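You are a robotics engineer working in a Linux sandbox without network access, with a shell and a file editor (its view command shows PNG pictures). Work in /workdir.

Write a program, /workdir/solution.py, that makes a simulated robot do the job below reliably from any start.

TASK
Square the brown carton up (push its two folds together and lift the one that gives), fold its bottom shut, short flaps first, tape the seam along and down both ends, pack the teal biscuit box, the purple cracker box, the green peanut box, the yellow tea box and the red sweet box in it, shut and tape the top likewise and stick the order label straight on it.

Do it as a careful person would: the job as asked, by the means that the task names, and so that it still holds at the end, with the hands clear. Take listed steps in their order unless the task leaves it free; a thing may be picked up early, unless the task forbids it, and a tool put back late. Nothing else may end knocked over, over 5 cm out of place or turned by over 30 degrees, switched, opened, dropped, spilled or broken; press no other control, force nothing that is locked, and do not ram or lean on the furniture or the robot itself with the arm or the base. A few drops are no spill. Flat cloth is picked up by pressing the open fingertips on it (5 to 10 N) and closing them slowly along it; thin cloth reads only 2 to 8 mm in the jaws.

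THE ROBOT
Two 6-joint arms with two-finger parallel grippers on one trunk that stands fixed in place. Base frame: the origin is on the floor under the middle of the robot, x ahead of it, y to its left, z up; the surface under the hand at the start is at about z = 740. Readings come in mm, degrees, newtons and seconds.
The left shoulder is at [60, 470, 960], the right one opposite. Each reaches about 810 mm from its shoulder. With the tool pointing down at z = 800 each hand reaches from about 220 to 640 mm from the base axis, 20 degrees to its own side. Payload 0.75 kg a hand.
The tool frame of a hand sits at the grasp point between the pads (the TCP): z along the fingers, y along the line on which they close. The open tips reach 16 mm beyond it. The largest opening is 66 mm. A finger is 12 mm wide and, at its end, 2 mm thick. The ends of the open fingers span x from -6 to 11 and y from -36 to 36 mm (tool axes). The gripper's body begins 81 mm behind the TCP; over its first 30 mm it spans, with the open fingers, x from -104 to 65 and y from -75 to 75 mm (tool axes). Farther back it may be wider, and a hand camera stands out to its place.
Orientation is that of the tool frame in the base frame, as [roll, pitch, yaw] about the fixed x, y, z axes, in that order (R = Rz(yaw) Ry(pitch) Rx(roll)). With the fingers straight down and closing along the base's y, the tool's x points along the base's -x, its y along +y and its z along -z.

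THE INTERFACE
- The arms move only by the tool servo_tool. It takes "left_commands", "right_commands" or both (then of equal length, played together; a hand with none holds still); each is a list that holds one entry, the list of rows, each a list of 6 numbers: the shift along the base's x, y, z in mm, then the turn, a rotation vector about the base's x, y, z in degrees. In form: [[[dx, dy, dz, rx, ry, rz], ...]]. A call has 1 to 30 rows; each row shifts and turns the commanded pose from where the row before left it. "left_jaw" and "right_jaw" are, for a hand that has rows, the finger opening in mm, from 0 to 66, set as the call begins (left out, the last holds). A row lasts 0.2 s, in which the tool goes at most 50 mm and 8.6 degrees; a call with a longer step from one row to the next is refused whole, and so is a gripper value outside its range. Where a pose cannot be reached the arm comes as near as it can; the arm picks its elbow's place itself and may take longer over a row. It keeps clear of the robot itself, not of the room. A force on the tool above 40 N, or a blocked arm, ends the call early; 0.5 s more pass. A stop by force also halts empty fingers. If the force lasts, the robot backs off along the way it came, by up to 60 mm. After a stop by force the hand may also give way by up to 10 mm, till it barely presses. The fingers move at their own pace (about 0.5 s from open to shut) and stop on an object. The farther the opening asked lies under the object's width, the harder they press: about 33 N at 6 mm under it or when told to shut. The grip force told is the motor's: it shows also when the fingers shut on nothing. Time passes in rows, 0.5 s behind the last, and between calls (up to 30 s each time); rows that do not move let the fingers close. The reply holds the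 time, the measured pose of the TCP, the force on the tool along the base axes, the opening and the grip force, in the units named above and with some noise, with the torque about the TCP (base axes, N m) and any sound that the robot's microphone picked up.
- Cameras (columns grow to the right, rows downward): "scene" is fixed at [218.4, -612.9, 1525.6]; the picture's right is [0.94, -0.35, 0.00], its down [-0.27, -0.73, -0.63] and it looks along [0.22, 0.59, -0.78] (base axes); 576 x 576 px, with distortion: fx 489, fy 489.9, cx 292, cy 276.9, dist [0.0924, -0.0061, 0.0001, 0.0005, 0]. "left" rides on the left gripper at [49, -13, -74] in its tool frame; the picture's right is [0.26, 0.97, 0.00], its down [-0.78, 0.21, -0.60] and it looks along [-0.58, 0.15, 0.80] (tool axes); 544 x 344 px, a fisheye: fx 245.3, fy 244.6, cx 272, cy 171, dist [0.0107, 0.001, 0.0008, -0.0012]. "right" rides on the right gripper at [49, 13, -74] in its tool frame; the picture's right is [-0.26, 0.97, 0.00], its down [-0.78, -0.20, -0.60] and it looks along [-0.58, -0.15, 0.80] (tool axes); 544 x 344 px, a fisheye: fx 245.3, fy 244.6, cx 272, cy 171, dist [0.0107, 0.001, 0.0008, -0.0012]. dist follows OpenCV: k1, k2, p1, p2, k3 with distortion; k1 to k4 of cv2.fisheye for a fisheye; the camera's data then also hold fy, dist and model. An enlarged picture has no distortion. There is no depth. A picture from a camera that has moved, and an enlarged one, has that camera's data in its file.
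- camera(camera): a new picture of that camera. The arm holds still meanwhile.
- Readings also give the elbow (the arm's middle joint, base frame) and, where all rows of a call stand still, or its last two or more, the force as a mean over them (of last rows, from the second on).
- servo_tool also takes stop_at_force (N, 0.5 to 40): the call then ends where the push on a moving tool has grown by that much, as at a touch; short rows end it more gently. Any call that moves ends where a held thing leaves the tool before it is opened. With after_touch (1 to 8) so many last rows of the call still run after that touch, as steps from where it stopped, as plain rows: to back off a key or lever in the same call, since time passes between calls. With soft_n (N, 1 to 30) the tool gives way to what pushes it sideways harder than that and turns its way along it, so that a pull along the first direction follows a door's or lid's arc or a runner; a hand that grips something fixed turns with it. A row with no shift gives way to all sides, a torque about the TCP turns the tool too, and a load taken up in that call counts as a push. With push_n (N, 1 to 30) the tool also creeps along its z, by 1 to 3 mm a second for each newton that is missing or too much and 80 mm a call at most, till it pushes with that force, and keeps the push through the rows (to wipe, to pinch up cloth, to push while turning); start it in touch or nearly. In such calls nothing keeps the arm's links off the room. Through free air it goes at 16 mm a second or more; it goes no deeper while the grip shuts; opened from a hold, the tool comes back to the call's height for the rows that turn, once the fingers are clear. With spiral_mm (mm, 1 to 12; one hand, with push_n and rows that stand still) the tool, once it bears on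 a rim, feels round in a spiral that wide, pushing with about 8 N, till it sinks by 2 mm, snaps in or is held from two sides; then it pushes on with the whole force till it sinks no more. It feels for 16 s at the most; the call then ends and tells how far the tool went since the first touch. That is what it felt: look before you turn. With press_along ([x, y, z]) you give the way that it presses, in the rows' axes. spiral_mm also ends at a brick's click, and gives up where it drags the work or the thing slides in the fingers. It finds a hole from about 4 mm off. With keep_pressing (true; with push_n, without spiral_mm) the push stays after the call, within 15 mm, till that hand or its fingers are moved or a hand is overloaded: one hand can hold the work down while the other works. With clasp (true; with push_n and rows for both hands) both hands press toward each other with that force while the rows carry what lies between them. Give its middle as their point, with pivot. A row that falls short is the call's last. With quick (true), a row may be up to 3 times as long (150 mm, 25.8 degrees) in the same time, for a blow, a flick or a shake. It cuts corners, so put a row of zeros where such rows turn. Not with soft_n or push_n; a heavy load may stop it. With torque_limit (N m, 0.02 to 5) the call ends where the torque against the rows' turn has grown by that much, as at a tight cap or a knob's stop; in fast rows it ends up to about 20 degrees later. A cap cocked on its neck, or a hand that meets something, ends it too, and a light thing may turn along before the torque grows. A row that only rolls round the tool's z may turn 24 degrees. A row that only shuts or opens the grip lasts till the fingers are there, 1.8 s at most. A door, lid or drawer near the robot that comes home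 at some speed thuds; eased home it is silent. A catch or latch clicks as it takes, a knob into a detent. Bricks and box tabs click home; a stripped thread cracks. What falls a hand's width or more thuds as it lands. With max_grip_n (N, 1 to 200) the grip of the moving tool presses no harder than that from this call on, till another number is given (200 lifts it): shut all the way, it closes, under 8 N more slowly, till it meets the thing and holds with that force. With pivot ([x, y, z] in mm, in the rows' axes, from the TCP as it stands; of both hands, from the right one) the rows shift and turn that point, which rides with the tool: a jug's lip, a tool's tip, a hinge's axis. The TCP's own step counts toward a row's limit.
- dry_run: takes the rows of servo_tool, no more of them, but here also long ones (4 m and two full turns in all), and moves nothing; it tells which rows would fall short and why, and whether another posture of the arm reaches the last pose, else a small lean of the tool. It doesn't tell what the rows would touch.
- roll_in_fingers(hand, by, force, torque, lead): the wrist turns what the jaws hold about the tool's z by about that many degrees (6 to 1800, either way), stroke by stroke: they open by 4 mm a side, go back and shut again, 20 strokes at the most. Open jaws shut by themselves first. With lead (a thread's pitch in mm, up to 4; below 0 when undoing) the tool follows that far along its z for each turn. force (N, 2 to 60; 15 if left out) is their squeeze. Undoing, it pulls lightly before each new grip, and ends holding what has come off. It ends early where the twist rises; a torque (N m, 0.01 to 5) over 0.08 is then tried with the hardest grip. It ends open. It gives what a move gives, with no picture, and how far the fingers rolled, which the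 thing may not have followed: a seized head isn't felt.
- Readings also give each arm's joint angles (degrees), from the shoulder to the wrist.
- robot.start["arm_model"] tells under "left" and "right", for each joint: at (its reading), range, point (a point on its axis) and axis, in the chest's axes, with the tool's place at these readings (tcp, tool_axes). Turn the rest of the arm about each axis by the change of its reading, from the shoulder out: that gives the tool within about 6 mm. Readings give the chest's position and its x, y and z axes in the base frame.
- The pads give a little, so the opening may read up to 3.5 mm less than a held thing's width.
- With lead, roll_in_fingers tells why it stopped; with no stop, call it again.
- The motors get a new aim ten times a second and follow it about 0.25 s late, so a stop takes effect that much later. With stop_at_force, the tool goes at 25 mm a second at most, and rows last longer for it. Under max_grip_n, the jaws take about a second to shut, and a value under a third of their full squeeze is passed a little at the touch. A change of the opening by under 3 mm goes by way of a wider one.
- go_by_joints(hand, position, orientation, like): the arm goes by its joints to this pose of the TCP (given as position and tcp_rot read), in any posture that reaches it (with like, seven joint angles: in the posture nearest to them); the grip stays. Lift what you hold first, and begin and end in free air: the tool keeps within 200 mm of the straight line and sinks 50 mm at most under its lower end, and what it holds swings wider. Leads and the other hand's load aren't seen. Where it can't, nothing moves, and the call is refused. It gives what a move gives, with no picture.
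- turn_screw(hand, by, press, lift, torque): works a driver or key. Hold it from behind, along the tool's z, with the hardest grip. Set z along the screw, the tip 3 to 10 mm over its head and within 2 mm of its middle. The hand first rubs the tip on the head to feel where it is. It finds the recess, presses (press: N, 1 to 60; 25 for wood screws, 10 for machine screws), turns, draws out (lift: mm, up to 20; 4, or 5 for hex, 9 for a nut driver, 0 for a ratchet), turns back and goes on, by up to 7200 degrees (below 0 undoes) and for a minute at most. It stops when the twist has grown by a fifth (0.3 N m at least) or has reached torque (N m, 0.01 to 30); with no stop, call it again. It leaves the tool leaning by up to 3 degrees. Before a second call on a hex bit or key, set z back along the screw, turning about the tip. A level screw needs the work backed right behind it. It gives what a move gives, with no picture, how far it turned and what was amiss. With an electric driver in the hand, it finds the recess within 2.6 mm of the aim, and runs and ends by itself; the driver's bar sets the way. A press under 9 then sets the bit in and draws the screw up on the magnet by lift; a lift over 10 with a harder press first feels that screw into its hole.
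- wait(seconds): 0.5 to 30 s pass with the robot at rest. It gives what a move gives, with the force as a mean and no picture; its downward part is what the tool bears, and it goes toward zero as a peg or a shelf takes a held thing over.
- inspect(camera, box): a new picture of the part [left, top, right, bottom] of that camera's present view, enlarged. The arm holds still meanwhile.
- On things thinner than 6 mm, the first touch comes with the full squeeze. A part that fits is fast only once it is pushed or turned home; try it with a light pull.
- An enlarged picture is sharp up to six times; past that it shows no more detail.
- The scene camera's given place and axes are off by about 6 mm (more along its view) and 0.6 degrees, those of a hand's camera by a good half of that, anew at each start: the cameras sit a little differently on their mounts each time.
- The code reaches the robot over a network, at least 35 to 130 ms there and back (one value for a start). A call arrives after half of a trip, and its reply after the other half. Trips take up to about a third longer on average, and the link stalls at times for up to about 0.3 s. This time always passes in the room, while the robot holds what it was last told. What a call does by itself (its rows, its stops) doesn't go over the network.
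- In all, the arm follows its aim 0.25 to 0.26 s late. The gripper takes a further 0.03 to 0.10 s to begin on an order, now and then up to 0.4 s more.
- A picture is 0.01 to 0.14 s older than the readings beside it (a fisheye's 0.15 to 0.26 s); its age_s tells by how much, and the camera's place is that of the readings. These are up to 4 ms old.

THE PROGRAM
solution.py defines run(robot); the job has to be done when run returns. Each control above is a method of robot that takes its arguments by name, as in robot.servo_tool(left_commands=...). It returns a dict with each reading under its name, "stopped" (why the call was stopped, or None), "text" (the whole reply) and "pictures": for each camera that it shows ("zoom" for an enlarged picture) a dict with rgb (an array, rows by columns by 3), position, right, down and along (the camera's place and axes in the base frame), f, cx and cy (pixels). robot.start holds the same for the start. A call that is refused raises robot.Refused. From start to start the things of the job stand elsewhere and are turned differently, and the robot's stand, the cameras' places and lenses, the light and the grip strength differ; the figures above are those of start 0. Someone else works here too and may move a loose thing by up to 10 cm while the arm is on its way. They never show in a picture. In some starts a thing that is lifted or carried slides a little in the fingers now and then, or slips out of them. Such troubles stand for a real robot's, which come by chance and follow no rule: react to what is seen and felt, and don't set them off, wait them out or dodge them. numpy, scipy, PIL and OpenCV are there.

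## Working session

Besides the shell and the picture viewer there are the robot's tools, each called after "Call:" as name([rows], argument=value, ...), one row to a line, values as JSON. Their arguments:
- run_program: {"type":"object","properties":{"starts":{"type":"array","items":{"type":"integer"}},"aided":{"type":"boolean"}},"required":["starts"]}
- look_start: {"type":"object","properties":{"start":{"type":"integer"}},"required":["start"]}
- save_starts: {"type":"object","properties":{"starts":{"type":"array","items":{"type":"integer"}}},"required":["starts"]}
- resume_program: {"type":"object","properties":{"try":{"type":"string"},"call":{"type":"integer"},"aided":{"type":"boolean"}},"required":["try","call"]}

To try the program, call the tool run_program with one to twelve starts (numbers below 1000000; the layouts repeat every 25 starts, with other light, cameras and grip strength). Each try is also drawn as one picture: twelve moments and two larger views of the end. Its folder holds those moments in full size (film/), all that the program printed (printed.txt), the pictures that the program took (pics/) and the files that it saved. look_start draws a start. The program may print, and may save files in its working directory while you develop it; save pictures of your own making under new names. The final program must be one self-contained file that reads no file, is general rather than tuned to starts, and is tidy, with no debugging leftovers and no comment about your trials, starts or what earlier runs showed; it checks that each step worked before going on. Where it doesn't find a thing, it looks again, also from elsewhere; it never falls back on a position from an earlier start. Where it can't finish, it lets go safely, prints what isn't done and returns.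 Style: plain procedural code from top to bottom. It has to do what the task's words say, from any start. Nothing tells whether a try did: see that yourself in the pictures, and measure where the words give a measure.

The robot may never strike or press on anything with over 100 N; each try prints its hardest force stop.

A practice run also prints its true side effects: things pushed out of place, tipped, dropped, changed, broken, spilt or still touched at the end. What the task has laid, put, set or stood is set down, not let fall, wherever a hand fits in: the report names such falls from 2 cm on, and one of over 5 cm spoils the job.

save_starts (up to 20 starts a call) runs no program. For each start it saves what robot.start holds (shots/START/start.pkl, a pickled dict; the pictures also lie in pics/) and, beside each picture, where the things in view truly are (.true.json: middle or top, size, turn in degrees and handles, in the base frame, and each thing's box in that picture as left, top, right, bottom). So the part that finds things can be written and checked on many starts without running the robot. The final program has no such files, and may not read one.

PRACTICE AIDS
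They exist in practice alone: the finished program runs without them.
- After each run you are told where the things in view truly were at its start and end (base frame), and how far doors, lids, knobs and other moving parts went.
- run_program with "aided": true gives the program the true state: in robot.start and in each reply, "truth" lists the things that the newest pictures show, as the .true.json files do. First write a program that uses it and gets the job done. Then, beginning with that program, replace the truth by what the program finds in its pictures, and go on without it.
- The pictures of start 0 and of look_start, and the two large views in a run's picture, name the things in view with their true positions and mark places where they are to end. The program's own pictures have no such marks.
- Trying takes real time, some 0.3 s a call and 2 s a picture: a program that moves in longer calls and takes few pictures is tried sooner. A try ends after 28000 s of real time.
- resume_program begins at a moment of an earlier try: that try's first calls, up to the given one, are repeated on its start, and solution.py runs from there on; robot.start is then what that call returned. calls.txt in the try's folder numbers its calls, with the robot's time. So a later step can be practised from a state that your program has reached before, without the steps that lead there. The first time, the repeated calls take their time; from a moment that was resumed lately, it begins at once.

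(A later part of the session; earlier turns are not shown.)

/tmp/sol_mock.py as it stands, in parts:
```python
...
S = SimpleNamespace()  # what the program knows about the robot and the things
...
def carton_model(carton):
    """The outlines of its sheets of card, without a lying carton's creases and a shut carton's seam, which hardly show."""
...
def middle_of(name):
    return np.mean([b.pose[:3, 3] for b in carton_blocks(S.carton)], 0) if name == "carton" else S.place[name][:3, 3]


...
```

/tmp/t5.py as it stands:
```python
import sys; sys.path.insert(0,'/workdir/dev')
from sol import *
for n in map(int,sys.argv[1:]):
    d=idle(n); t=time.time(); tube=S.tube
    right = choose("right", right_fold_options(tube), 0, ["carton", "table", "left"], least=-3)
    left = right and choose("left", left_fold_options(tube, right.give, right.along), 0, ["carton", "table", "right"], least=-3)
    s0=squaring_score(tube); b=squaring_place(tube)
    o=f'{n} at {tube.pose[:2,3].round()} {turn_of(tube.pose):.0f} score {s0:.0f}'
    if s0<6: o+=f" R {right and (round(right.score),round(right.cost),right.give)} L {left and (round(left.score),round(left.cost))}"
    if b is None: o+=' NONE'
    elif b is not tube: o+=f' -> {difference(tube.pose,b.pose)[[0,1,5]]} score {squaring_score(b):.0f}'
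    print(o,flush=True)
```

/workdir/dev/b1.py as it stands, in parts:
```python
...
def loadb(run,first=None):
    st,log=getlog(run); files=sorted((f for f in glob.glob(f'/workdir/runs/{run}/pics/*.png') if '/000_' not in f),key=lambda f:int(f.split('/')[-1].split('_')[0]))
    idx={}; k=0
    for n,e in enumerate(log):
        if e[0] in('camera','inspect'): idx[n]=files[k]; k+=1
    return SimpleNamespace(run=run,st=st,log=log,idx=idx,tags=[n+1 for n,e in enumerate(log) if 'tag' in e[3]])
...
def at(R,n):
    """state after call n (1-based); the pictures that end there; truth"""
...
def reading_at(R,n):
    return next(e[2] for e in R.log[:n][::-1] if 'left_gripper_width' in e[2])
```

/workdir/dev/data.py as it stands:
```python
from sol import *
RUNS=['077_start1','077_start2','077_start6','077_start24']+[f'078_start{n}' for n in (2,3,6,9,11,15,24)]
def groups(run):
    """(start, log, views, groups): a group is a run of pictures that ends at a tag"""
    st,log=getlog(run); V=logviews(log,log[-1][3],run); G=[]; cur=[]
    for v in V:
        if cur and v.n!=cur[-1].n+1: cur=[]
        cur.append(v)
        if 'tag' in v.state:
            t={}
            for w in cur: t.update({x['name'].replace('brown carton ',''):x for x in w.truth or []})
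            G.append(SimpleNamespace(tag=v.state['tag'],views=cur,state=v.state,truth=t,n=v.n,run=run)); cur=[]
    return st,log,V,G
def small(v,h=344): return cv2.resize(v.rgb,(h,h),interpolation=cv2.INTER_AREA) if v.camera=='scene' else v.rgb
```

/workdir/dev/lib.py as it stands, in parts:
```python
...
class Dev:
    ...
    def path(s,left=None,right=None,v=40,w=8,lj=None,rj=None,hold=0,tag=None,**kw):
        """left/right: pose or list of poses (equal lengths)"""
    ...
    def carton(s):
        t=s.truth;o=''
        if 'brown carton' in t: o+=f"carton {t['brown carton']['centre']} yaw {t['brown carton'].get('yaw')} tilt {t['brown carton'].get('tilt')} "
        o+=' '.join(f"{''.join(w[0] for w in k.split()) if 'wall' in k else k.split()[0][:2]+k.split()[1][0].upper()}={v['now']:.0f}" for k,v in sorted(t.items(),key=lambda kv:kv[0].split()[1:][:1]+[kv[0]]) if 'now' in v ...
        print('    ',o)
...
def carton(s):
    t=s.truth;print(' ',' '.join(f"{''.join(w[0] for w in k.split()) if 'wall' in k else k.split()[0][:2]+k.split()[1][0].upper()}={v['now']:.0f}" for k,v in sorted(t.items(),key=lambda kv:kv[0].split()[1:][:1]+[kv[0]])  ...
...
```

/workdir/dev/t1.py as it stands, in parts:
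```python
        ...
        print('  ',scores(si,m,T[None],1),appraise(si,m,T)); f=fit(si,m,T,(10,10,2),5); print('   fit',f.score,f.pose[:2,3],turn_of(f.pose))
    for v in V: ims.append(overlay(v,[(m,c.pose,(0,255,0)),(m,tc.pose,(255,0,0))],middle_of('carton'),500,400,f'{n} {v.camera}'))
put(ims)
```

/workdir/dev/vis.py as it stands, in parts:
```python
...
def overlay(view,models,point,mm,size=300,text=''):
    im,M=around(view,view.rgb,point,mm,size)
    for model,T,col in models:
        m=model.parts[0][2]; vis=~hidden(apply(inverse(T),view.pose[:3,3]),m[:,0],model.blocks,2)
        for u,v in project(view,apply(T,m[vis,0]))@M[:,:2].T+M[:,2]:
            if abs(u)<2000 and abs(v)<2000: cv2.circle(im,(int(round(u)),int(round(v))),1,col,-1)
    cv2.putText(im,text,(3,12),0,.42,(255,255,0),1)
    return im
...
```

```bash
cd /workdir; cat src/60_flaps.py; cat src/88_places.py
```

```text
# ---------------------------------------------------------------- folding the flaps
# A finger presses a flap's edge straight down while it follows the edge's arc, so the light carton does not slide.

def edge_of(carton, side, angle, along, reach=FLAP):
    return apply(flap_frame(carton, side, angle), (CARD / 2, along, reach))


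def short_flap_way(carton, side, tilt, across):
    """One of the open fingers leans over the flap's edge and pushes it shut; then the two go down astride its hinge."""
    sign, way = (1 if side == LEFT_END else -1), []
    for angle in (0, 6, 12, 22, 35, 50, 65, 80, 95):
        R = carton.pose[:3, :3] @ ry(-sign * np.interp(angle, (50, 95), (30, 0))) @ aim(-90, tilt)
        back = 18 if angle <= 50 else 0
        face = vec(2.5, -sign * (35 + 0.42 * back), 16 - back)
        way.append(tip(edge_of(carton, side, angle, sign * across, FLAP if back else 57), R, face))
    for u, below in ((90, 12), (92, 35), (101, 35)):
        way.append(carton.pose @ tip(vec(sign * u, across, carton.legs + SIDES[side][2] - below), aim(-90, tilt)))
    return [shifted(way[0], UP * 45), shifted(way[0], UP * 10), *way]


def short_flap_options(carton, side):
    return [option(short_flap_way(carton, side, tilt, across), abs(tilt - 24) / 4) for tilt, across in ((18, -20), (24, -30), (30, -40))]


def fold_short_flap(side):
    """The card springs back, so the flap is squeezed far past shut and held there for a while."""
    if S.blocked:
        bend_out(NEAR if S.blocked % 2 else FAR)
    *way, astride, low, squeeze = close_in("right", "carton", short_flap_options(S.carton, side), 66, "a short flap").way
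    S.rivals = [with_flaps(S.carton, {side: angle}) for angle in (0, 45, 90)]
    S.blocked += 1
    run_way("right", way[1], speed=15)
    settle("right")
    run_way("right", [pressing(T, -UP * force) for T, force in zip(way[2:], (3, 7, 7, 7, 7, 6, 5, 4, 4))]
            + [pressing(astride, -UP * 5)], speed=8, turn=4)
    mark("astride")
    run_way("right", pressing(low, -UP * 5), 50, speed=8)
    mark("low")
    run_regardless("right", squeeze, 22, speed=4, hold=3, max_grip_n=15)
    mark("squeezed")
    call("wait", seconds=10)
    run_way("right", [low, astride], 50, speed=8, max_grip_n=200)
    run_way("right", [shifted(astride, UP * 50), shifted(astride, UP * 130)], 66, speed=20)
    note_carton(S.rivals.pop())
    mark("left")
    find("carton")
    if S.carton.flaps[side]:
        S.blocked = 0


def long_flap_way(carton, side, angles, steepest, skew):
    """The undersides of the spread fingers lie across the flap's edge."""
    way = []
    for angle in angles:
        tilt = min(steepest, 134 - angle) if side == NEAR else 60
        edge = edge_of(carton, side, angle, 10 if side == NEAR else -10) - carton.pose[:3, 1] * CARD / 2 * (1 if side == NEAR else -1)
        way.append(tip(edge, carton.pose[:3, :3] @ aim(-90, tilt) @ rotation(unit((1, 0, 0.27)) * skew), vec(13.4, 0, -4)))
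    return [shifted(way[0], UP * 40), shifted(way[0], UP * 10), *way]


def long_flap_options(carton, side, angles=None):
    angles = angles or (0, 5, 10, 20, 30, 40, 50, 60, 70, *((80, 86) if side == NEAR else (76,)))
    return [option(long_flap_way(carton, side, angles, tilt, skew), (84 - tilt) / 4 + abs(skew) / 5)
            for tilt in ((84, 73, 62) if side == NEAR else (84,)) for skew in (0, -12, 12, -22, 22)]


def swing_long_flap(way):
    run_way("right", way[1], speed=15)
    settle("right")
    run_way("right", [pressing(way[2], -UP * 3)] + [pressing(T, -UP * 8.5) for T in way[3:]], speed=8, turn=4)
    mark("long")


def bend_out(side):
    """A long flap that leans inwards is in the way of the short ones."""
    way = close_in("right", "carton", long_flap_options(S.carton, side, (4, 4, -2, -9, -17)), 36, "a long flap").way
    swing_long_flap(way)
    run_way("right", [way[-1], shifted(way[-1], UP * 50)], speed=15)


def fold_long_flap(side):
    way = close_in("right", "carton", long_flap_options(S.carton, side), 36, "a long flap").way
    S.rivals = [S.carton, with_flaps(S.carton, {side: SPRUNG_BACK})]
    swing_long_flap(way)
    if side == NEAR:
        call("wait", seconds=4)
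        run_way("right", shifted(way[-2], UP * 110 + S.carton.pose[:3, 1] * 20))
    note_carton(with_flaps(S.carton, {NEAR: SPRUNG_BACK} if side == NEAR else {NEAR: 73, FAR: 80}))


def on_top(carton, u, v, above, towards, tilt):
    return carton.pose @ tip(vec(u, v, carton.legs + HEIGHT + above), aim(towards, tilt))


def holding_options(carton):
    """The left hand's spread fingertips on both long flaps, at the left end."""
    return [option([on_top(carton, u, 0, above, 180, tilt) for above in (70, 32, 4, 0)], abs(tilt - 48) / 3 + (u - 84) * 0.8)
            for tilt in (40, 48, 56) for u in (84, 94)]


def hold_flaps():
    way = close_in("left", "carton", holding_options(S.carton), 62, "the long flaps").way
    run_way("left", way[1])
    settle("left")
    run_way("left", [way[2], pressing(way[3], -UP * 18)], speed=10)
    run_way("right", [goal("right"), shifted(goal("right"), UP * 40 - S.carton.pose[:3, 0] * 20)], speed=15)
    note_carton(changed(S.carton, flaps=[90] * 4))
    mark("held")


# ---------------------------------------------------------------- where the carton should stand

CLOSING_TURNS, SQUARE_TURNS = (130, 136, 142, 148), (80, 90, 100)
SURE = 12  # a task with this score can still be done if the carton ends up a little off


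def task(arm, options, jaw, ignore=("carton",), load=EMPTY, least=0):
    best = choose(arm, options, jaw, [*ignore, *ARMS], load, least)
    return best.score if best else -math.inf


def task_scores(carton, tasks):
    """The scores that the tasks would have if the carton stood so, one after the other."""
    scores, blocks = tasks(carton), carton_blocks(carton)
    while True:
        noted, S.room["carton"] = S.room["carton"], blocks
        score, S.room["carton"] = next(scores, None), noted
        if score is None:
            return
        yield score


def rating(carton, tasks):
    """The score of the hardest of the tasks."""
    worst = math.inf
    for score in task_scores(carton, tasks):
        if (worst := min(worst, score)) == -math.inf:
            break
    return worst


def taping_tasks(carton):
    yield task("right", taping_options(carton), 22, ("carton", "gun"), SEATED_GUN)
    yield task("left", steadying_options(carton), 0)
    yield task("left", holding_options(carton), 62)
    yield task("right", gun_options(S.place["gun"]), 50, ("gun", "table"))


def closing_tasks(carton):
    """Folding the flaps turns the carton a little and draws it towards the robot."""
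    yield from taping_tasks(carton)
    for side in (NEAR, FAR):
        yield task("right", long_flap_options(carton, side), 36)
    for side in (LEFT_END, RIGHT_END):
        yield task("right", short_flap_options(carton, side), 66)
    for turn in (-4, 4):
        drawn = standing(carton.pose @ pose((0, 15, 0), rz(turn)), carton.legs)
        yield max(min(taping_tasks(drawn)), 5)
        yield max(task("left", sliding_options(drawn, drawn.pose)[1], 60, least=3) + 6, 4)


def ready_for(packers):
    return [name for name in BOXES if name in S.room and packer_for(name, S.place[name], packers, 10)]


def packing_tasks(carton):
    """Better the more boxes can be packed from where they lie, and if the carton can be closed on the spot."""
    packers = packers_of(carton)
    yield 10 * len(ready_for(packers)) + 10 * len(packers) + 0.6 * max(0, rating(carton, closing_tasks)) if packers else -math.inf


def labelling_tasks(carton):
    yield task("left", dabbing_options(carton), 44)
    yield max(min(task("right", laying_options(carton, peeling.roll), 0), task("right", [peeling], 24, ("label",)))
              for peeling in peeling_options(S.place["label"]))


def ranked_places(start, turns, shape, tasks):
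    """Places for a carton with these legs and flaps, the best for the tasks first. A place is rated only as far as needed."""
    queue = []
    for k, (x, y, turn) in enumerate(itertools.product((375, 395, 415, 435), range(-270, 131, 20), turns)):
        carton = standing(on_table(x, y, turn), *shape)
        room = free_round("carton", carton_blocks(carton))
        if room > 15 and y < S.leftmost - 60:
            penalty = norm((carton.pose - start)[:3, 3]) / 70 + abs(x - 410) / 12 - min(room, 45) / 4
            heapq.heappush(queue, (-math.inf, k, penalty, carton.pose, task_scores(carton, tasks)))
    while queue:
        cost, k, penalty, place, scores = heapq.heappop(queue)
        if (score := next(scores, None)) is None:
            yield place
        elif score > -math.inf:
            heapq.heappush(queue, (max(cost, penalty - score), k, penalty, place, scores))


def best_place(start, turns, shape, tasks, can_bring, preferred=lambda place: True, insist=False):
    """The best place that the carton can be brought to: a preferred one, if that is among the better of the clearly different ones."""
    tried = []
    for place in ranked_places(start, turns, shape, tasks):
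        if all(moved(place, other, 32) for other in tried) and can_bring(place):
            if preferred(place):
                return place
            tried.append(place)
            if len(tried) == (40 if insist else 12):
                break
    if insist or not tried:
        raise Stuck("there is no good place for the carton")
    return tried[0]


def can_clasp(poses, drivers, pivots, low=60, wide=HALF_WIDE):
    """Whether the hands can take the carton through these poses, in which it reaches this low and this wide."""
    swept = [b for C in poses[1:] for b in placed(C, [between((-HALF_LONG, -wide, -low), (HALF_LONG, wide, 0))])]
    return free_round("carton", swept) > 0 and task("left", drivers, 60) > 0 and task("right", pivots, 0, least=3) > -8


def standing_place(tube):
    return best_place(tube.pose, CLOSING_TURNS, (LEGS,), closing_tasks, lambda place: task("right", standing_options(tube, place), 50) > 0)


def can_turn_over(carton, place):
    poses, drivers, pivots = turning_options(carton, place)
    return can_clasp(poses[:-2], drivers, pivots, 125, 105)


def can_slide(carton, place):
    return norm(difference(carton.pose, place)) > 15 and can_clasp(*sliding_options(carton, place))


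@contextlib.contextmanager
def open_carton_at(place):
    """For a while the room is taken to be as it would be with the open carton there."""
    noted, S.room = S.room, {**S.room, "carton": carton_blocks(standing(place, 0))}
    try:
        yield
    finally:
        S.room = noted


def all_within_reach(place):
    """Whether the hands get at all the boxes, one after the other, if the open carton stands there."""
    with open_carton_at(place):
        while name := next((name for name in BOXES if name in S.room and (can_grip(name) or pulling(name, ROOMY))), None):
            del S.room[name]
        return not BOXES.keys() & S.room.keys()


def packing_goes_on(place):
    with open_carton_at(place):
        return next_move(packers_of(standing(place, 0), SURE))


def reaching_tasks(carton):
    packers = packers_of(carton, SURE)
    yield 15 + 5 * len(packers) + 10 * len(ready_for(packers)) if packers else -math.inf


def turning_tasks(carton):
    yield 20 if can_turn_over(carton, carton.pose) else -math.inf


def packing_place(carton):
    return best_place(carton.pose, CLOSING_TURNS + SQUARE_TURNS, (0,), packing_tasks, functools.partial(can_turn_over, carton),
                      all_within_reach)


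def shove_for(tasks, turns, *wishes):
    """Both hands slide the carton to a place for the tasks. If they cannot both get at it, one tows it there."""
    def tower(place):
        return next((arm for arm in ARMS if task(arm, towing_options(carton, place), 44, least=3) > 0), None)

    carton = S.carton
    search = carton.pose, turns, (carton.legs, carton.flaps), tasks
    try:
        place = best_place(*search, functools.partial(can_slide, carton), *wishes)
    except Stuck:
        place = best_place(*search, lambda place: moved(carton.pose, place) and tower(place), *wishes)
        tow_carton(tower(place), place)
    else:
        slide_carton(place)


def make_room_for(tasks, turns):
    """Shoves the carton to a better place, unless the tasks can be done where it stands."""
    for enough in (4, -20, -20):
        if rating(S.carton, tasks) >= enough:
            return
        shove_for(tasks, turns)
```

```bash
cd /workdir; cat src/35_find.py; cat src/30_things.py
```

```text
# ---------------------------------------------------------------- finding the things

NEARBY, ANYWHERE, TABLE_MIDDLE = (112, 112), (240, 600), vec(500, -130)
RIVAL_HANDICAP, TAPE_CONTRAST = 5, 0.16


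def grid(xs, ys, z=0.0):
    return np.array(list(itertools.product(xs, ys, [z])), float)


def box_model(name, size):
    body = [block(np.eye(4), size)]
    skin = np.vstack([surface([block(np.eye(4), size - 8 * (np.arange(3) != k))], 11) for k in range(3)])
    skin = skin[(np.abs(skin) > size / 2 - 1).any(1) & (skin[:, 2] > 1 - size[2] / 2)]
    return model_of(body, outline(body, 5), (name, (0.75, -0.25), skin), ("card", (-0.4, 0.05), skin))


def label_model(on_feeder=True):
    paper = [block(np.eye(4), (*LABEL, 0.2))]
    white = ("white", (0.4, -0.3), grid(np.linspace(-52, 52, 9), np.linspace(-34, 34, 6), 0.1))
    dark = ("dark", (0.5, -0.5), np.vstack([grid(np.linspace(-15, 75, 9), (-47, 47)), grid((66, 76), np.linspace(-36, 36, 6))]))
    return model_of(paper, outline(paper, 6), *[white, dark][:1 + on_feeder])


def gun_model():
    top, handle = ROLL + UP * 23, GUN[4]
    edges = np.vstack([ring(top, 54, 48), ring(top, 38, 48), outline([handle], 8)])
    red = np.vstack([ring(top, 31, 16)[:, 0], ring(top, 20, 8)[:, 0], grid(np.linspace(-145, -42, 12), (-22, -13), 15)])
    return model_of([handle, *(block(b.pose, (100, 41, 48)) for b in GUN[:4])], edges, ("red", (1, -0.5), red))


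def carton_model(carton):
    """The outlines of its sheets of card, without a lying carton's creases and a shut carton's seam, which hardly show."""
    blocks = carton_blocks(changed(carton, pose=np.eye(4)))
    edges = np.vstack([rectangle(b.pose @ pose((b.half[0], 0, 0), ry(90)), b.half[[2, 1]], 9) for b in blocks])
    u, v, _ = np.abs(edges[:, 0].T)
    if carton.legs is None:
        faint = np.isclose(u, HEIGHT / 2 - 4)
    else:
        faint = (v < 6) & (u < HALF_LONG - 6) & is_shut(carton)
    return model_of(blocks, edges[~faint], ("card", (0.03, -0.3), surface(blocks, 45)))


def best_of(fits):
    return max(fits, key=lambda found: found.score)


def spot_box(name, sights, guess, span, doubt):
    """In doubt, the box may also have tipped on to its long side or its end. Glare may take the colour out of it."""
    fits = []
    for size in BOXES[name][[[0, 1, 2], [0, 2, 1], [2, 1, 0]]] if doubt else [S.sizes[name]]:
        found = fit(sights, box_model(name, size), on_table(*guess[:2, 3], turn_of(guess), size[2] / 2), (*span, 90))
        fits.append(changed(found, size=size, score=found.score * (1 if (size == S.sizes[name]).all() else 0.77)))
    best = best_of(fits)
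    (edges, _), (colour, in_view), _ = best.parts
    coloured = colour > 0.18 or edges > 0.55 and not moved(S.place[name], best.pose)
    if seen := best.score > 15 and edges > 0.33 and coloured and in_view > 0.22 * doubt:
        S.sizes[name] = best.size
        note_place(name, best.pose)
    return seen


def moved(before, after, limit=14):
    return norm(difference(before, after) / (limit, limit, 4, 1, 1, limit / 2)) > 1


def flaps_stand_out(sights, carton):
    """Whether the edges that rise above the carton's top show well. The edges of tape look much like those of gaping flaps."""
    model = carton_model(carton)
    edges = model.parts[0][2]
    raised = model_of(model.blocks, edges[edges[:, 0, 2] > carton.legs + HEIGHT + 12])
    return appraise(sights, raised, carton.pose)[0][0] > 0.37


def likeliest_carton(sights, guess, span, rivals, trust):
    """The carton is where and as it was noted, unless another place or one of the rival states fits clearly better."""
    def fitted(carton, span=None, handicap=RIVAL_HANDICAP):
        model = carton_model(carton)
        found = fit(sights, model, fit(sights, model, carton.pose, (*span, 30)).pose if span else carton.pose, (10, 10, 2), 5)
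        return changed(found, carton=changed(carton, pose=found.pose), score=found.score - handicap)

    near, far = (fitted(changed(S.carton, pose=guess), within, 0) for within in (None, span))
    stays = trust * near.score > far.score and norm((near.pose - far.pose)[:3, 3]) > 25
    best = noted = near if stays else best_of([near, far])
    for other in rivals:
        if other.legs is None or other.legs != best.carton.legs or other.flaps == S.carton.flaps:
            best = best_of([best, fitted(changed(other, pose=shifted(other.pose, (guess - S.carton.pose)[:3, 3])), span)])
        elif (found := fitted(changed(other, pose=best.pose))).score > best.score:
            best = found if not is_shut(S.carton) or flaps_stand_out(sights, found.carton) else best
    for change in (8, 4, 2) if best is not noted and best.carton.legs is None else ():
        best = best_of([best] + [fitted(changed(best.carton, angle=a)) for a in best.carton.angle + vec(-change, change) if a >= 7])
    return best


def spot(name, views, span=NEARBY, doubt=False, trust=1.5):
    """Notes where the views show the thing, if they do so within this span of its last place. Tells whether they do.

    In doubt, the carton may also be in one of the rival states. The boxes and the carton lie to the left of the gun.
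    """
    sights, guess = sights_of(views, name), S.place[name]
    if span == ANYWHERE:
        y, across = (TABLE_MIDDLE[1], span[1]) if name in ("label", "gun") else (S.middle + 100, 340)
        guess, span = pose((TABLE_MIDDLE[0], y, guess[2, 3]), guess[:3, :3]), (span[0], across)
    if name in BOXES:
        return spot_box(name, sights, guess, span, doubt)
    if name == "carton":
        found = likeliest_carton(sights, guess, span, S.rivals * doubt, trust)
        if seen := found.score > 10 and found.parts[0][0] > 0.26 and found.parts[1][0] > 0.7:
            note_carton(found.carton)
            S.rivals = [] if doubt else S.rivals
        return seen
    found = fit(sights, gun_model() if name == "gun" else label_model(), guess, (*span, 40))
    if seen := found.score > 12 and found.parts[0][0] > 0.42 and found.parts[1][0] > 0.3:
        note_place(name, found.pose)
    return seen


def middle_of(name):
    return np.mean([b.pose[:3, 3] for b in carton_blocks(S.carton)], 0) if name == "carton" else S.place[name][:3, 3]


def views_near(name):
    """New pictures of the thing. A camera right at the carton's wall sees too little of it."""
    views = views_of(middle_of(name), {"carton": 560, "gun": 480}.get(name, 330))
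    return [view for view in views if name != "carton" or distances(view.pose[None, :3, 3], stacked(carton_blocks(S.carton))).min() > 70]


def top_of(name):
    middle = middle_of(name)
    return vec(*middle[:2], surface(S.room.get(name, []))[:, 2].max(initial=middle[2]))


def find(name):
    """Finds the thing near its last place or else, with a hand's camera, anywhere on the table.

    If the carton is not as expected, the idle arms get out of the way and it is looked at from above as well.
    """
    expected, rivals = S.carton, S.rivals
    places = [top_of(name)] + [vec(480, S.middle + y, TABLE) for y in (0, 220, -220)]
    seen = spot(name, views_near(name), NEARBY, True)
    if name == "carton" and not (seen and alike(S.carton, expected)):
        S.rivals = rivals
        fall_back_on(expected)
        park(*idle_arms())
        seen = spot(name, views_near(name) + peer(top_of(name), UP), NEARBY, True)
    more_views = (peer(at, UP) + [look("scene")] for at in places)
    if not (seen or any(spot(name, views, span, True) for views in more_views for span in (NEARBY, ANYWHERE))):
        raise Trouble(f"{title(name)} was not found")
    S.mislaid.discard(name)


def fall_back_on(expected):
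    """Till a better look, the carton is as expected, but the arms also keep clear of where it seemed to be."""
    blocks = S.room["carton"]
    note_carton(expected)
    S.room["carton"] += blocks
    S.mislaid.add("carton")


def alike(carton, other):
    same_state = vars(changed(carton, pose=None)) == vars(changed(other, pose=None))
    return same_state and norm(difference(carton.pose, other.pose) / (28, 28, 4, 1, 1, 9)) < 1


def title(name):
    return f"the {name} box" if name in BOXES else f"the {name}"


def look_again(name, limit=14):
    """Someone may have moved the thing while the hand was on its way. Returns the small correction that its pose needs.

    If a clear look has since shown that it had not moved the last time, the arms are only in the cameras' way.
    """
    expected, carton, views = S.place[name], S.carton, views_near(name)
    confirmed = name in S.doubted and not moved(S.doubted.pop(name), expected)
    if spot(name, views, trust=3):
        if not moved(expected, S.place[name], limit):
            return S.place[name] @ inverse(expected)
    elif all(in_sight(sight, surface(S.room[name])).mean() < 0.4 for sight in sights_of(views, name)):
        return np.eye(4)
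    if confirmed:
        note_carton(carton) if name == "carton" else note_place(name, expected)
        return np.eye(4)
    S.doubted[name] = expected
    S.mislaid.add(name)
    if name == "carton":
        fall_back_on(carton)
    raise Trouble(f"{title(name)} is not where it was")


def close_in(arm, name, options, jaw, what=None, least=3):
    """Like approach, with the options corrected by a new look at the thing from there."""
    first = approach(arm, options, jaw, what or title(name), [name], least)
    correction = look_again(name, 36)
    options = [changed(o, way=list(correction @ o.way), cost=o.cost + 6 * (o.way is not first.way)) for o in options]
    return approach(arm, options, jaw, what or title(name), [name], least - 4)


def surface_heights(points):
    """The true heights of those of the calibration's points that lie on the table or on top of a thing; 0 for the others."""
    heights = np.where((points[:, 0] < 680) & (points[:, 1] > S.place["gun"][1, 3] - 50), TABLE, 0)
    for b in [S.room[name][0] for name in (*BOXES, "label")] + [S.room["label"][1], *S.room["carton"]]:
        inside = (np.abs(apply(inverse(b.pose), points)[:, :2]) < b.half[:2]).all(1)
        heights[inside] = np.maximum(heights[inside], b.pose[2, 3] + b.half[2])
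    return heights * (np.abs(points[:, 2] - heights) < 9)


def find_everything():
    """Calibrates the arms and the cameras on pictures of the table, and finds the things in these pictures."""
    S.place = {name: on_table(*TABLE_MIDDLE, 0, height - TABLE) for name, height in (("label", LABEL_HEIGHT), ("gun", GUN_HEIGHT))}
    S.place.update({name: on_table(*TABLE_MIDDLE, 0) for name in BOXES})
    eye = vec(*S.robot.start["pictures"]["scene"]["position"])
    choose_parking(eye, TABLE_MIDDLE[1])
    both(*S.parking.values())
    S.scene = look("scene")
    balance_colours([S.scene], TABLE_MIDDLE[1])
    S.middle = S.place["label"][1, 3] + 145 if spot("label", [S.scene], ANYWHERE) else TABLE_MIDDLE[1]
    choose_parking(eye, S.middle)
    views = survey(S.middle)
    bundle = calibrate(views)
    balance_colours(views, S.middle)
    missing = [name for name in S.place if not spot(name, views, ANYWHERE)]
    S.carton = lying(on_table(420, S.middle, 0), 2)
    S.place["carton"] = S.carton.pose
    if not spot("carton", [S.scene], trust=1):
        missing.append("carton")
    if not missing:
        adjust(views, bundle, surface_heights(bundle.points))
    for name in S.place:
        if name in missing or not spot(name, views, (28, 28)):
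            find(name)
    note_neighbours()
    S.leftmost = max(surface(S.room[name])[:, 1].max() for name in BOXES) - 20  # the table may end just beyond the boxes


def colour_area(view, kind, T, half):
    """How many square millimetres of a level rectangle show this colour."""
    points = apply(T, grid(*(np.arange(-h, h, 4) for h in half)))
    pixels = project(view, points)
    return 16 * (sample(picture_map(view, kind, 1), pixels) * sample(view.free, pixels, cv2.INTER_NEAREST)).sum()


def tape_shows(view, face, start, end):
    """How strongly a band of the tape's width stands out on a face (x along the seam, z outwards); None if it is not in sight."""
    across = np.arange(-60, 61, 3)
    points = apply(face, grid(np.linspace(start, end, 6), across))
    if unit((view.pose - face)[:3, 3]) @ face[:3, 2] < 0.2 or in_sight(sights_of([view], "carton")[0], points).mean() < 0.9:
        return None
    logs = np.median(np.log(sample(view.rgb, project(view, points)) + 20.0).reshape(6, -1, 3), 0)
    logs = 2.5 * logs - 1.5 * logs.mean(1, keepdims=True)

    def step_at(v):
        return logs[(across > v + 3) & (across < v + 16)].mean(0) - logs[(across < v - 3) & (across > v - 16)].mean(0)

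    return max(np.sqrt(max(0, -step_at(v - 24) @ step_at(v + 24))) for v in range(-15, 16, 3))


# ---------------------------------------------------------------- the things
# A standing carton's frame lies on the table under its middle: u (x) along it to the left, v (y) towards the robot.

HALF_LONG, HALF_WIDE, HEIGHT, CARD, FLAP = 113.5, 78.5, 115, 3.5, 76
LEGS = 74  # how much higher it stands while it is bottom up, on its open top flaps
RIGHT_END, LEFT_END, NEAR, FAR = range(4)
SPRUNG_BACK = 52  # the angle at which a long flap rests once it has been folded
SIDES = ((180, 111.75, 109, 144), (0, 111.75, 109, 144), (90, 76.75, 113, 214), (-90, 76.75, 113, 214))  # way out, reach, hinge height, width
BOXES = {"teal": vec(115, 50, 36), "green": vec(90, 45, 34), "yellow": vec(80, 52, 42),
         "purple": vec(110, 48, 40), "red": vec(70, 40, 26)}  # in the best order for packing
LABEL, LABEL_HEIGHT = vec(114, 76), 815
ROLL, ROLLER, ROLLER_RADIUS, GUN_HEIGHT = vec(35.5, 8.5, 0), vec(141.5, -50.5, 0), 12, 769
GUN = [block(pose(ROLL - UP * 2, rz(a)), (106, 42, 54)) for a in (0, 45, 90, 135)] + [
    between((-154, -28, -15), (-33, -7, 15)), between((129, -62, -29), (153, -24, 29)), between((60, -55, -29), (135, -20, 25))]
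FEEDER = [between((-36, -58, -75), (88, 58, 0)), between((-57, -38, -2), (0, 38, 0))]  # in the label's frame, which overhangs at -x


def on_table(x, y, turn, height=0):
    return pose((x, y, TABLE + height), rz(turn))


def turn_of(T):
    return heading(T[:3, 0])


def lying(T, angle):
    """A lying carton's frame is on the table under its lowest wall, with x towards its top end and y towards the left fold.

    Its angle is that of the short walls: 2 when flat, 90 when square.
    """
    return SimpleNamespace(pose=T, angle=angle, legs=None)


def standing(T, legs, flaps=(0, 0, 0, 0)):
    return SimpleNamespace(pose=T, legs=legs, flaps=list(flaps))


def changed(thing, **fields):
    return SimpleNamespace(**{**vars(thing), **fields})


def with_flaps(carton, angles):
    return changed(carton, flaps=[angles.get(side, angle) for side, angle in enumerate(carton.flaps)])


def is_shut(carton):
    return carton.legs is not None and min(carton.flaps) > 80


def flap_frame(carton, side, angle):
    """On the middle of a flap's hinge: x out of its outer face, z towards its free edge."""
    way_out, reach, height, _ = SIDES[side]
    return carton.pose @ pose(UP * (carton.legs + height), rz(way_out)) @ pose((reach, 0, 0), ry(-angle))


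def tube_blocks(tube):
    rise = vec(0, -cos(tube.angle), sin(tube.angle)) * 150
    corners, blocks = [vec(0, 110, CARD), vec(0, -110, CARD), vec(0, -110, CARD) + rise, vec(0, 110, CARD) + rise], []
    for a, b in zip(corners, corners[1:] + corners[:1]):
        wall = tube.pose @ pose((a + b) / 2, frame((1, 0, 0), a - b))
        for along, length, slit in ((0, HEIGHT - 8, 0), (-92.5, 78, 6), (92.5, 78, 6)):
            blocks.append(block(wall @ pose((CARD / 2, 0, along)), (CARD, norm(b - a) - slit, length)))
    return blocks


def carton_blocks(carton):
    """The carton's sheets of card, each with x outwards."""
    if carton.legs is None:
        return tube_blocks(carton)
    blocks = [block(carton.pose @ pose(UP * (carton.legs + CARD), ry(90)), (2 * CARD, 2 * HALF_WIDE, 2 * HALF_LONG))]
    for side, angle in enumerate(carton.flaps):
        height, width = carton.legs + SIDES[side][2], SIDES[side][3]
        blocks.append(block(flap_frame(carton, side, 0) @ pose(-UP * height / 2), (CARD, width + 13, height)))
        blocks.append(block(flap_frame(carton, side, angle) @ pose(UP * FLAP / 2), (CARD, width, FLAP)))
    return blocks


def note_carton(carton):
    S.carton, S.place["carton"], S.room["carton"] = carton, carton.pose, carton_blocks(carton)


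def note_place(name, T):
    S.place[name] = T
    S.room[name] = [block(T, S.sizes[name])] if name in BOXES else placed(T, GUN if name == "gun" else FEEDER)


def note_neighbours():
    """The things of another job stand to the right of the gun: a low tray in front, taller parts behind it."""
    y = S.place["gun"][1, 3]
    S.room["neighbours"] = [between((200, -1200, 700), (900, y - 90, 792)), between((480, -1200, 700), (900, y - 108, 862))]
```

```bash
cd /workdir; cat src/33_match.py; cat dev/vis.py; sed -n 1,30p dev/t5.py
```

```text
# ---------------------------------------------------------------- matching a model of a thing to pictures

WOOD = vec(170, 138, 99)
HUES = {"teal": (183, 24, 0.10), "green": (120, 50, 0.07), "yellow": (48, 12, 0.20), "purple": (334, 25, 0.08),
        "red": (5, 15, 0.18), "tape": (29, 12, 0.48), "card": (31, 12, 0.16)}  # hue, its tolerance, least saturation
BUDGET, BEAM = 250000, 6


def balance_colours(views, middle):
    """Each camera's gains are to give the table the colour of its wood."""
    table = np.array(list(itertools.product(range(280, 640, 15), middle + np.arange(-300, 301, 15), [TABLE])))
    colours = {view.camera: [] for view in views}
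    for view in views:
        pixels = project(view, table)
        colours[view.camera].extend(sample(view.rgb, pixels)[sample(view.free, pixels, cv2.INTER_NEAREST) > 0])
    S.gains = {camera: WOOD / np.median(seen, 0) for camera, seen in colours.items()}


def picture_map(view, kind, shrink):
    """For the picture, shrunk by this factor: its edges' structure tensor, or how much each pixel has of a colour."""
    def ramp(values, low, high):
        return np.clip((values - low) / (high - low), 0, 1)

    def shrunk(image):
        return cv2.GaussianBlur(cv2.resize(image, None, fx=1 / shrink, fy=1 / shrink, interpolation=cv2.INTER_AREA), (0, 0), 0.8)

    if (kind, shrink) in view.maps:
        return view.maps[kind, shrink]
    rgb = np.float32(view.rgb * S.gains[view.camera])
    if kind == "edges":
        logs = np.log(shrunk(rgb) + 25)
        logs = 2.5 * logs - 1.5 * logs.mean(2, keepdims=True)
        gx, gy = (cv2.Sobel(logs, cv2.CV_32F, *axis, scale=1 / 8) for axis in ((1, 0), (0, 1)))
        image = np.dstack([(gx * gx).mean(2), (gx * gy).mean(2), (gy * gy).mean(2)])
        if shrink > 1:
            image = 0.4 * image + 0.5 * shrink * shrunk(picture_map(view, kind, 1))
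    else:
        hue, saturation, value = cv2.split(cv2.cvtColor(cv2.GaussianBlur(rgb, (0, 0), 0.8), cv2.COLOR_RGB2HSV))
        saturation *= value / (value + 25)
        if kind in HUES:
            middle, tolerance, least = HUES[kind]
            image = shrunk(ramp(np.abs(wrap(hue - middle)), tolerance, 0.6 * tolerance) * ramp(saturation, least, least + 0.08))
        else:
            image = shrunk(ramp(saturation, 0.28, 0.18) * (ramp(value, 120, 170) if kind == "white" else ramp(value, 135, 95)))
    view.maps[kind, shrink] = image
    return image


def line(a, b, step=7):
    """Marks on an edge: pairs of points a millimetre apart."""
    count = math.ceil(norm(b - a) / step)
    points = a + (b - a) * ((np.arange(count) + 0.5) / count)[:, None]
    return np.stack([points, points + unit(b - a)], 1)


def outline(blocks, step=7):
    corners = np.array(list(itertools.product((-1, 1), repeat=3)))
    return np.vstack([line(*apply(b.pose, np.array([p, q]) * b.half), step) for b in blocks
                      for p, q in itertools.combinations(corners, 2) if (p != q).sum() == 1 and norm((p - q) * b.half) > 9])


def rectangle(T, half, step):
    corners = apply(T, [(x * half[0], y * half[1], 0) for x, y in ((1, 1), (-1, 1), (-1, -1), (1, -1), (1, 1))])
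    return np.vstack([line(a, b, step) for a, b in itertools.pairwise(corners)])


def ring(middle, radius, count=36):
    return np.array([[middle + rz(a + da)[:, 0] * radius for da in (0, 57 / radius)] for a in np.arange(count) * 360 / count])


def model_of(blocks, edges, *patches):
    """What a thing looks like. A patch is a colour, what a point is worth with that colour and without it, and the points."""
    parts = [("edges", (0.75, -0.25), edges)] + [(kind, worth, points[:, None]) for kind, worth, points in patches]
    return SimpleNamespace(blocks=blocks, parts=parts)


def depth_map(view, blocks):
    """How far a quarter-size picture sees before the fingers, an arm or one of the blocks gets in the way."""
    if "depth" not in view.maps:
        free = view.free[2::4, 2::4]
        directions = local_rays(view, np.dstack(np.meshgrid(*(np.arange(n) * 4 + 1.5 for n in free.shape[::-1]))))
        view.maps["depth"] = directions, free * first_hit(np.zeros(3), directions, placed(inverse(view.pose), view.arms))
    directions, depth = view.maps["depth"]
    return np.float32(np.minimum(depth, first_hit(np.zeros(3), directions, placed(inverse(view.pose), blocks))))


def sights_of(views, name):
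    """The views, each with how far it sees among the things other than this one."""
    others = [b for thing, blocks in S.room.items() if thing not in (name, "table", "bench", "poster", "neighbours") for b in blocks]
    others += [b for arm in ARMS if S.load[arm].name != name for b in placed(where(arm), S.load[arm].blocks)]
    return [SimpleNamespace(view=view, depth=depth_map(view, others) + 5) for view in views]


def in_sight(sight, points):
    depth = sample(sight.depth, project(sight.view, points) / 4 - 0.375, cv2.INTER_NEAREST)
    return depth > norm(points - sight.view.pose[:3, 3])


def evidence(sight, model, poses, blur, every=1, first=0):
    """For each part of the model, in each of the poses: how well each of its marks shows, and whether it is in sight."""
    view, found = sight.view, []
    eyes = np.einsum("ni,nij->nj", view.pose[:3, 3] - poses[:, :3, 3], poses[:, :3, :3])[:, None]
    shrink = 2 ** int(np.clip(round(math.log2(blur * view.focal[0] / np.median(norm(eyes)) / 2)), 0, 3))
    for kind, _, marks in model.parts:
        marks = marks[97 * first % min(every, len(marks))::every]
        pixels = project(view, marks.reshape(-1, 3) @ poses[:, :3, :3].transpose(0, 2, 1) + poses[:, None, :3, 3])
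        pixels, distance = pixels.reshape(len(poses), *marks.shape[:2], 2), norm(marks[:, 0] - eyes)
        at = pixels[:, :, 0] + 0.5
        clear = (sample(sight.depth, at / 4 - 0.5, cv2.INTER_NEAREST) > distance) & ~hidden(eyes, marks[:, 0], model.blocks, 2)
        shows = sample(picture_map(view, kind, shrink), at / shrink - 0.5)
        if kind == "edges":
            (c, s), (xx, xy, yy) = np.moveaxis(pixels[:, :, 1] - pixels[:, :, 0], -1, 0), np.moveaxis(shows, -1, 0)
            along = np.abs(xx * c * c + 2 * xy * c * s + yy * s * s) / (c * c + s * s + 1e-9)
            across = np.maximum(np.sqrt(np.abs(xx + yy - along)) - 2 * np.sqrt(along), 0)
            shows = across / (across + 0.025)
        found.append((shows, clear))
    return found


def scores(sights, model, poses, blur):
    """The more poses there are, the fewer of the marks are used."""
    every = math.ceil(len(sights) * min(len(poses) * sum(len(marks) for *_, marks in model.parts) / BUDGET, 25))
    return every * np.concatenate([
        sum(((without + (worth - without) * shows) * clear).sum(1) for k, sight in enumerate(sights)
            for (_, (worth, without), _), (shows, clear) in zip(model.parts, evidence(sight, model, some, blur, every, k)))
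        for some in np.array_split(poses, math.ceil(len(poses) / 4000))])


def appraise(sights, model, T):
    """For each part of the model in this pose: how well it shows on average, and how many times over it is in sight."""
    parts = zip(*(evidence(sight, model, T[None], 2) for sight in sights))
    return [vec(np.sum(shows * clear) / max(np.sum(clear), 1), np.sum(clear) / clear.shape[-1])
            for shows, clear in (map(np.array, zip(*part)) for part in parts)]


def fit(sights, model, guess, span, step=14, plane=None, tether=0.1):
    """The model's best pose within span (x, y, turn) of the guess. It moves in this plane of its own frame, or else level.

    Each of the first millimetres from the guess costs as much as the tether.
    """
    plane = pose(R=rz(-turn_of(guess))) if plane is None else plane

    def poses(moves):
        T, c, s = np.tile(np.eye(4), (len(moves), 1, 1)), np.cos(np.radians(moves[:, 2])), np.sin(np.radians(moves[:, 2]))
        T[:, :2, 3], T[:, 0, 0], T[:, 0, 1], T[:, 1, 0], T[:, 1, 1] = moves[:, :2], c, -s, s, c
        return guess @ plane @ T @ inverse(plane)

    def merits(moves, blur):
        return scores(sights, model, poses(moves), blur) - tether * np.minimum(norm(moves[:, :2]), 80)

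    steps = step * vec(1, 1, 57 / norm(model.parts[0][2][:, 0, :2]).max())
    moves = np.array(list(itertools.product(*(np.arange(-n, n + 1) for n in np.round(span / steps))))) * steps
    while len(moves) > 600:
        moves = moves[np.argsort(-merits(moves, step))[:len(moves) // 4]]
    for level in itertools.count():
        merit = merits(moves, steps[0])
        best = moves[np.argsort(-merit)[:max(2, 3 * BEAM >> level)]]
        if steps[0] < 1:
            return SimpleNamespace(pose=poses(best)[0], score=merit.max(), parts=appraise(sights, model, poses(best)[0]))
        steps /= 2
        nearby = np.array(list(itertools.product((-1, 0, 1), repeat=3)))
        moves = np.unique(np.round(best[:, None] / steps + nearby).reshape(-1, 3), axis=0) * steps
from data import *
LAY=pickle.load(open('/workdir/dev/layouts.pkl','rb'))
def draw(view,model,T,col=(0,255,0),im=None,crop=None,size=340,ignore=None):
    im=view.rgb.copy() if im is None else im
    for kind,w,m in model.parts:
        P=apply(T,m[:,0]); vis=~hidden(apply(inverse(T),view.pose[:3,3]),m[:,0],model.blocks,2)
        for (u,v) in project(view,P[vis]):
            if kind=='edges' and 0<=u<im.shape[1]-1 and 0<=v<im.shape[0]-1: im[int(round(v)),int(round(u))]=col; im[int(round(v))+1 if v<im.shape[0]-2 else int(v),int(round(u))]=col
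    return im
def around(view,im,point,mm,size=300):
    c=project(view,point); h=max(12,mm/2*view.focal[0]/norm(point-view.pose[:3,3]))
    M=np.array([[size/2/h,0,size/2-c[0]*size/2/h],[0,size/2/h,size/2-c[1]*size/2/h]])
    return cv2.warpAffine(im,M,(size,size),flags=cv2.INTER_CUBIC),M
def overlay(view,models,point,mm,size=300,text=''):
    im,M=around(view,view.rgb,point,mm,size)
    for model,T,col in models:
        m=model.parts[0][2]; vis=~hidden(apply(inverse(T),view.pose[:3,3]),m[:,0],model.blocks,2)
        for u,v in project(view,apply(T,m[vis,0]))@M[:,:2].T+M[:,2]:
            if abs(u)<2000 and abs(v)<2000: cv2.circle(im,(int(round(u)),int(round(v))),1,col,-1)
    cv2.putText(im,text,(3,12),0,.42,(255,255,0),1)
    return im
def load(run):
    st,log,V,G=groups(run); n=int(run.split('start')[1])%25; d=LAY[n]
    balance_colours(V[:16],d['L'][1,3]+145); gains=S.gains
    cal=pickle.load(open(f'/tmp/cal_{run}.pkl','rb')) if glob.glob(f'/tmp/cal_{run}.pkl') else [log[-1][3][k] for k in('offset','mount','scene_error')]
    for v in V: v.pose=true_camera(v,*cal)
    return SimpleNamespace(cal=cal,st=st,log=log,V=V,G=G,n=n,d=d,gains=gains,run=run)
def enter(R,g):
    vars(S).update({k:(dict(v) if isinstance(v,dict) else v) for k,v in g.state.items()}); S.gains=R.gains
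    if 'boxes' in g.state: old_state(g.state)
    S.offset,S.mount,S.scene_error=R.cal; TRUTH.clear(); TRUTH.update(g.truth)

OFF={1:(-1,-7),2:(5,-4),3:(3,-2),6:(-2,4),9:(6,-1),11:(6,-3),15:(-9,3),24:(10,2)}
def err(R,T,F,period=360):
    e=difference(T,F); return f"{e[0]-OFF[R.n][0]:3.0f},{e[1]-OFF[R.n][1]:3.0f},{wrap(e[5],period):4.1f}"

def old_state(st):
    S.place={**st['boxes'],'gun':st['gun'],'label':st['label']}; S.rivals=[]; S.mislaid=set(); S.room['label']=S.room.pop('feeder')
    note_carton(st['carton'] if 'carton' in st else lying(st['tube'].pose,st['tube'].angle))
    S.load={a:SimpleNamespace(**{'name':None if not l.blocks else 'gun' if l.weight>4 else 'x',**vars(l)}) for a,l in st['load'].items()}
import sys; sys.path.insert(0,'/workdir/dev')
from b1 import *
from vis import overlay
ims=[]
for a in sys.argv[1:]:
    run,n,name=a.split(':'); n=int(n); R=loadb('083_start'+run)
    V=at(R,n); S.reading=reading_at(R,n); T0=S.place[name]; Tt=true_place(name); m=box_model(name,S.sizes[name])
    print(a,'noted',T0[:2,3],turn_of(T0),'true',Tt[:2,3],turn_of(Tt),'q',{k:v.round() for k,v in S.q.items()})
    for W in [V]+[[v] for v in V]:
        f=fit(sights_of(W,name),m,T0,(*NEARBY,90)); print('   ',[v.camera for v in W],round(f.score),f.pose[:2,3],round(turn_of(f.pose),1),np.round(f.parts,2).ravel())
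        if len(W)==2: both_=f.pose
    for v in V: ims.append(overlay(v,[(m,both_,(0,255,0)),(m,Tt,(255,0,0))],Tt[:3,3],260,380,f'{a} {v.camera}'))
put(ims,2 if len(ims)<5 else 4)
```

```bash
cd /workdir; cat > dev/t20.py <<'E'
import sys; sys.path.insert(0,'/workdir/dev')
from b1 import *
from vis import overlay
R=loadb('084_start179'); ims=[]
for n in (85,87,104,117,136,140):
    V=at(R,n); S.reading=reading_at(R,n); m=carton_model(S.carton)
    for v in V[-1:] if n not in (104,117) else V[-2:]: ims.append(overlay(v,[(m,S.carton.pose,(0,255,0))],middle_of('carton'),520,400,f'{n} {v.camera}'))
put(ims,4)
E
timeout 100 python3 dev/t20.py; grep -v '^  <.*ok.*h-\?[0-9]* moved' runs/084_start161/marks.txt | grep -n -E 'tape|==|Tap|Try' | cut -c1-130 | sed -n 8,90p
```

```text
48:== best_place [] call 135 t 233 cpu 46
50:== stand_up [] call 135 t 233 cpu 50
58:== fold_short_flap [0] call 154 t 269 cpu 54
65:== fold_short_flap [1] call 169 t 301 cpu 56
72:== fold_long_flap [2] call 182 t 330 cpu 57
76:== fold_long_flap [3] call 192 t 351 cpu 59
79:== hold_flaps [] call 200 t 363 cpu 60
83:== fetch_gun [] call 214 t 379 cpu 62
87:== tape_seam [] call 227 t 400 cpu 63
103:== put_gun_back [] call 270 t 475 cpu 65
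105:== peer [] call 285 t 505 cpu 66
107:     tape scene [ 389. -206.  929.] 0.2
108:     tape right [ 389. -206.  929.] None
109:     tape scene [ 389. -206.  929.] 0.2
110:     tape right [ 389. -206.  929.] None
111:     tape scene [ 389. -206.  929.] 0.19
112:     tape right [ 389. -206.  929.] None
113:     tape scene [ 389. -206.  929.] 0.19
114:     tape right [ 389. -206.  929.] None
115:     tape scene [ 389. -206.  929.] 0.22
116:     tape right [ 389. -206.  929.] None
117:     tape scene [ 389. -206.  929.] 0.22
118:     tape right [ 389. -206.  929.] None
119:     tape scene [ 389. -206.  929.] 0.27
120:     tape right [ 389. -206.  929.] 0.88
121:     tape scene [ 389. -206.  929.] 0.27
122:     tape right [ 389. -206.  929.] 0.88
123:     tape scene [ 389. -206.  929.] 0.33
124:     tape right [ 389. -206.  929.] 0.79
125:     tape scene [ 389. -206.  929.] 0.33
126:     tape right [ 389. -206.  929.] 0.79
127:     tape scene [ 312. -123.  929.] None
128:     tape right [ 312. -123.  929.] None
129:== peer [] call 292 t 517 cpu 68
130:     tape scene [ 312. -123.  929.] None
131:     tape right [ 312. -123.  929.] None
132:     tape left [ 312. -123.  929.] 0.06
133:Taping again: no tape was seen down an end.
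135:== hold_flaps [] call 299 t 530 cpu 68
139:== fetch_gun [] call 315 t 547 cpu 70
143:== tape_seam [] call 334 t 573 cpu 72
159:== put_gun_back [] call 375 t 646 cpu 74
161:== peer [] call 390 t 675 cpu 75
163:     tape scene [ 414. -235.  929.] 0.23
164:     tape right [ 414. -235.  929.] None
165:     tape scene [ 414. -235.  929.] 0.23
166:     tape right [ 414. -235.  929.] None
167:     tape scene [ 414. -235.  929.] 0.2
168:     tape right [ 414. -235.  929.] None
169:     tape scene [ 414. -235.  929.] 0.2
170:     tape right [ 414. -235.  929.] None
171:     tape scene [ 414. -235.  929.] 0.2
172:     tape right [ 414. -235.  929.] None
173:     tape scene [ 414. -235.  929.] 0.2
174:     tape right [ 414. -235.  929.] None
175:     tape scene [ 414. -235.  929.] 0.24
176:     tape right [ 414. -235.  929.] None
177:     tape scene [ 414. -235.  929.] 0.24
178:     tape right [ 414. -235.  929.] None
179:     tape scene [ 414. -235.  929.] 0.27
180:     tape right [ 414. -235.  929.] 0.87
181:     tape scene [ 414. -235.  929.] 0.27
182:     tape right [ 414. -235.  929.] 0.87
183:     tape scene [ 337. -152.  929.] None
184:     tape right [ 337. -152.  929.] None
185:== peer [] call 397 t 683 cpu 76
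186:     tape scene [ 337. -152.  929.] None
187:     tape right [ 337. -152.  929.] None
188:     tape left [ 337. -152.  929.] 0.08
189:Taping again: no tape was seen down an end.
191:== hold_flaps [] call 404 t 696 cpu 77
195:== fetch_gun [] call 422 t 715 cpu 79
199:== tape_seam [] call 441 t 741 cpu 80
215:== put_gun_back [] call 485 t 815 cpu 82
217:== peer [] call 502 t 848 cpu 83
219:     tape scene [ 412. -258.  929.] 0.27
220:     tape right [ 412. -258.  929.] None
221:     tape scene [ 412. -258.  929.] 0.27
222:     tape right [ 412. -258.  929.] None
223:     tape scene [ 412. -258.  929.] 0.2
224:     tape right [ 412. -258.  929.] None
225:     tape scene [ 412. -258.  929.] 0.2
226:     tape right [ 412. -258.  929.] None
```

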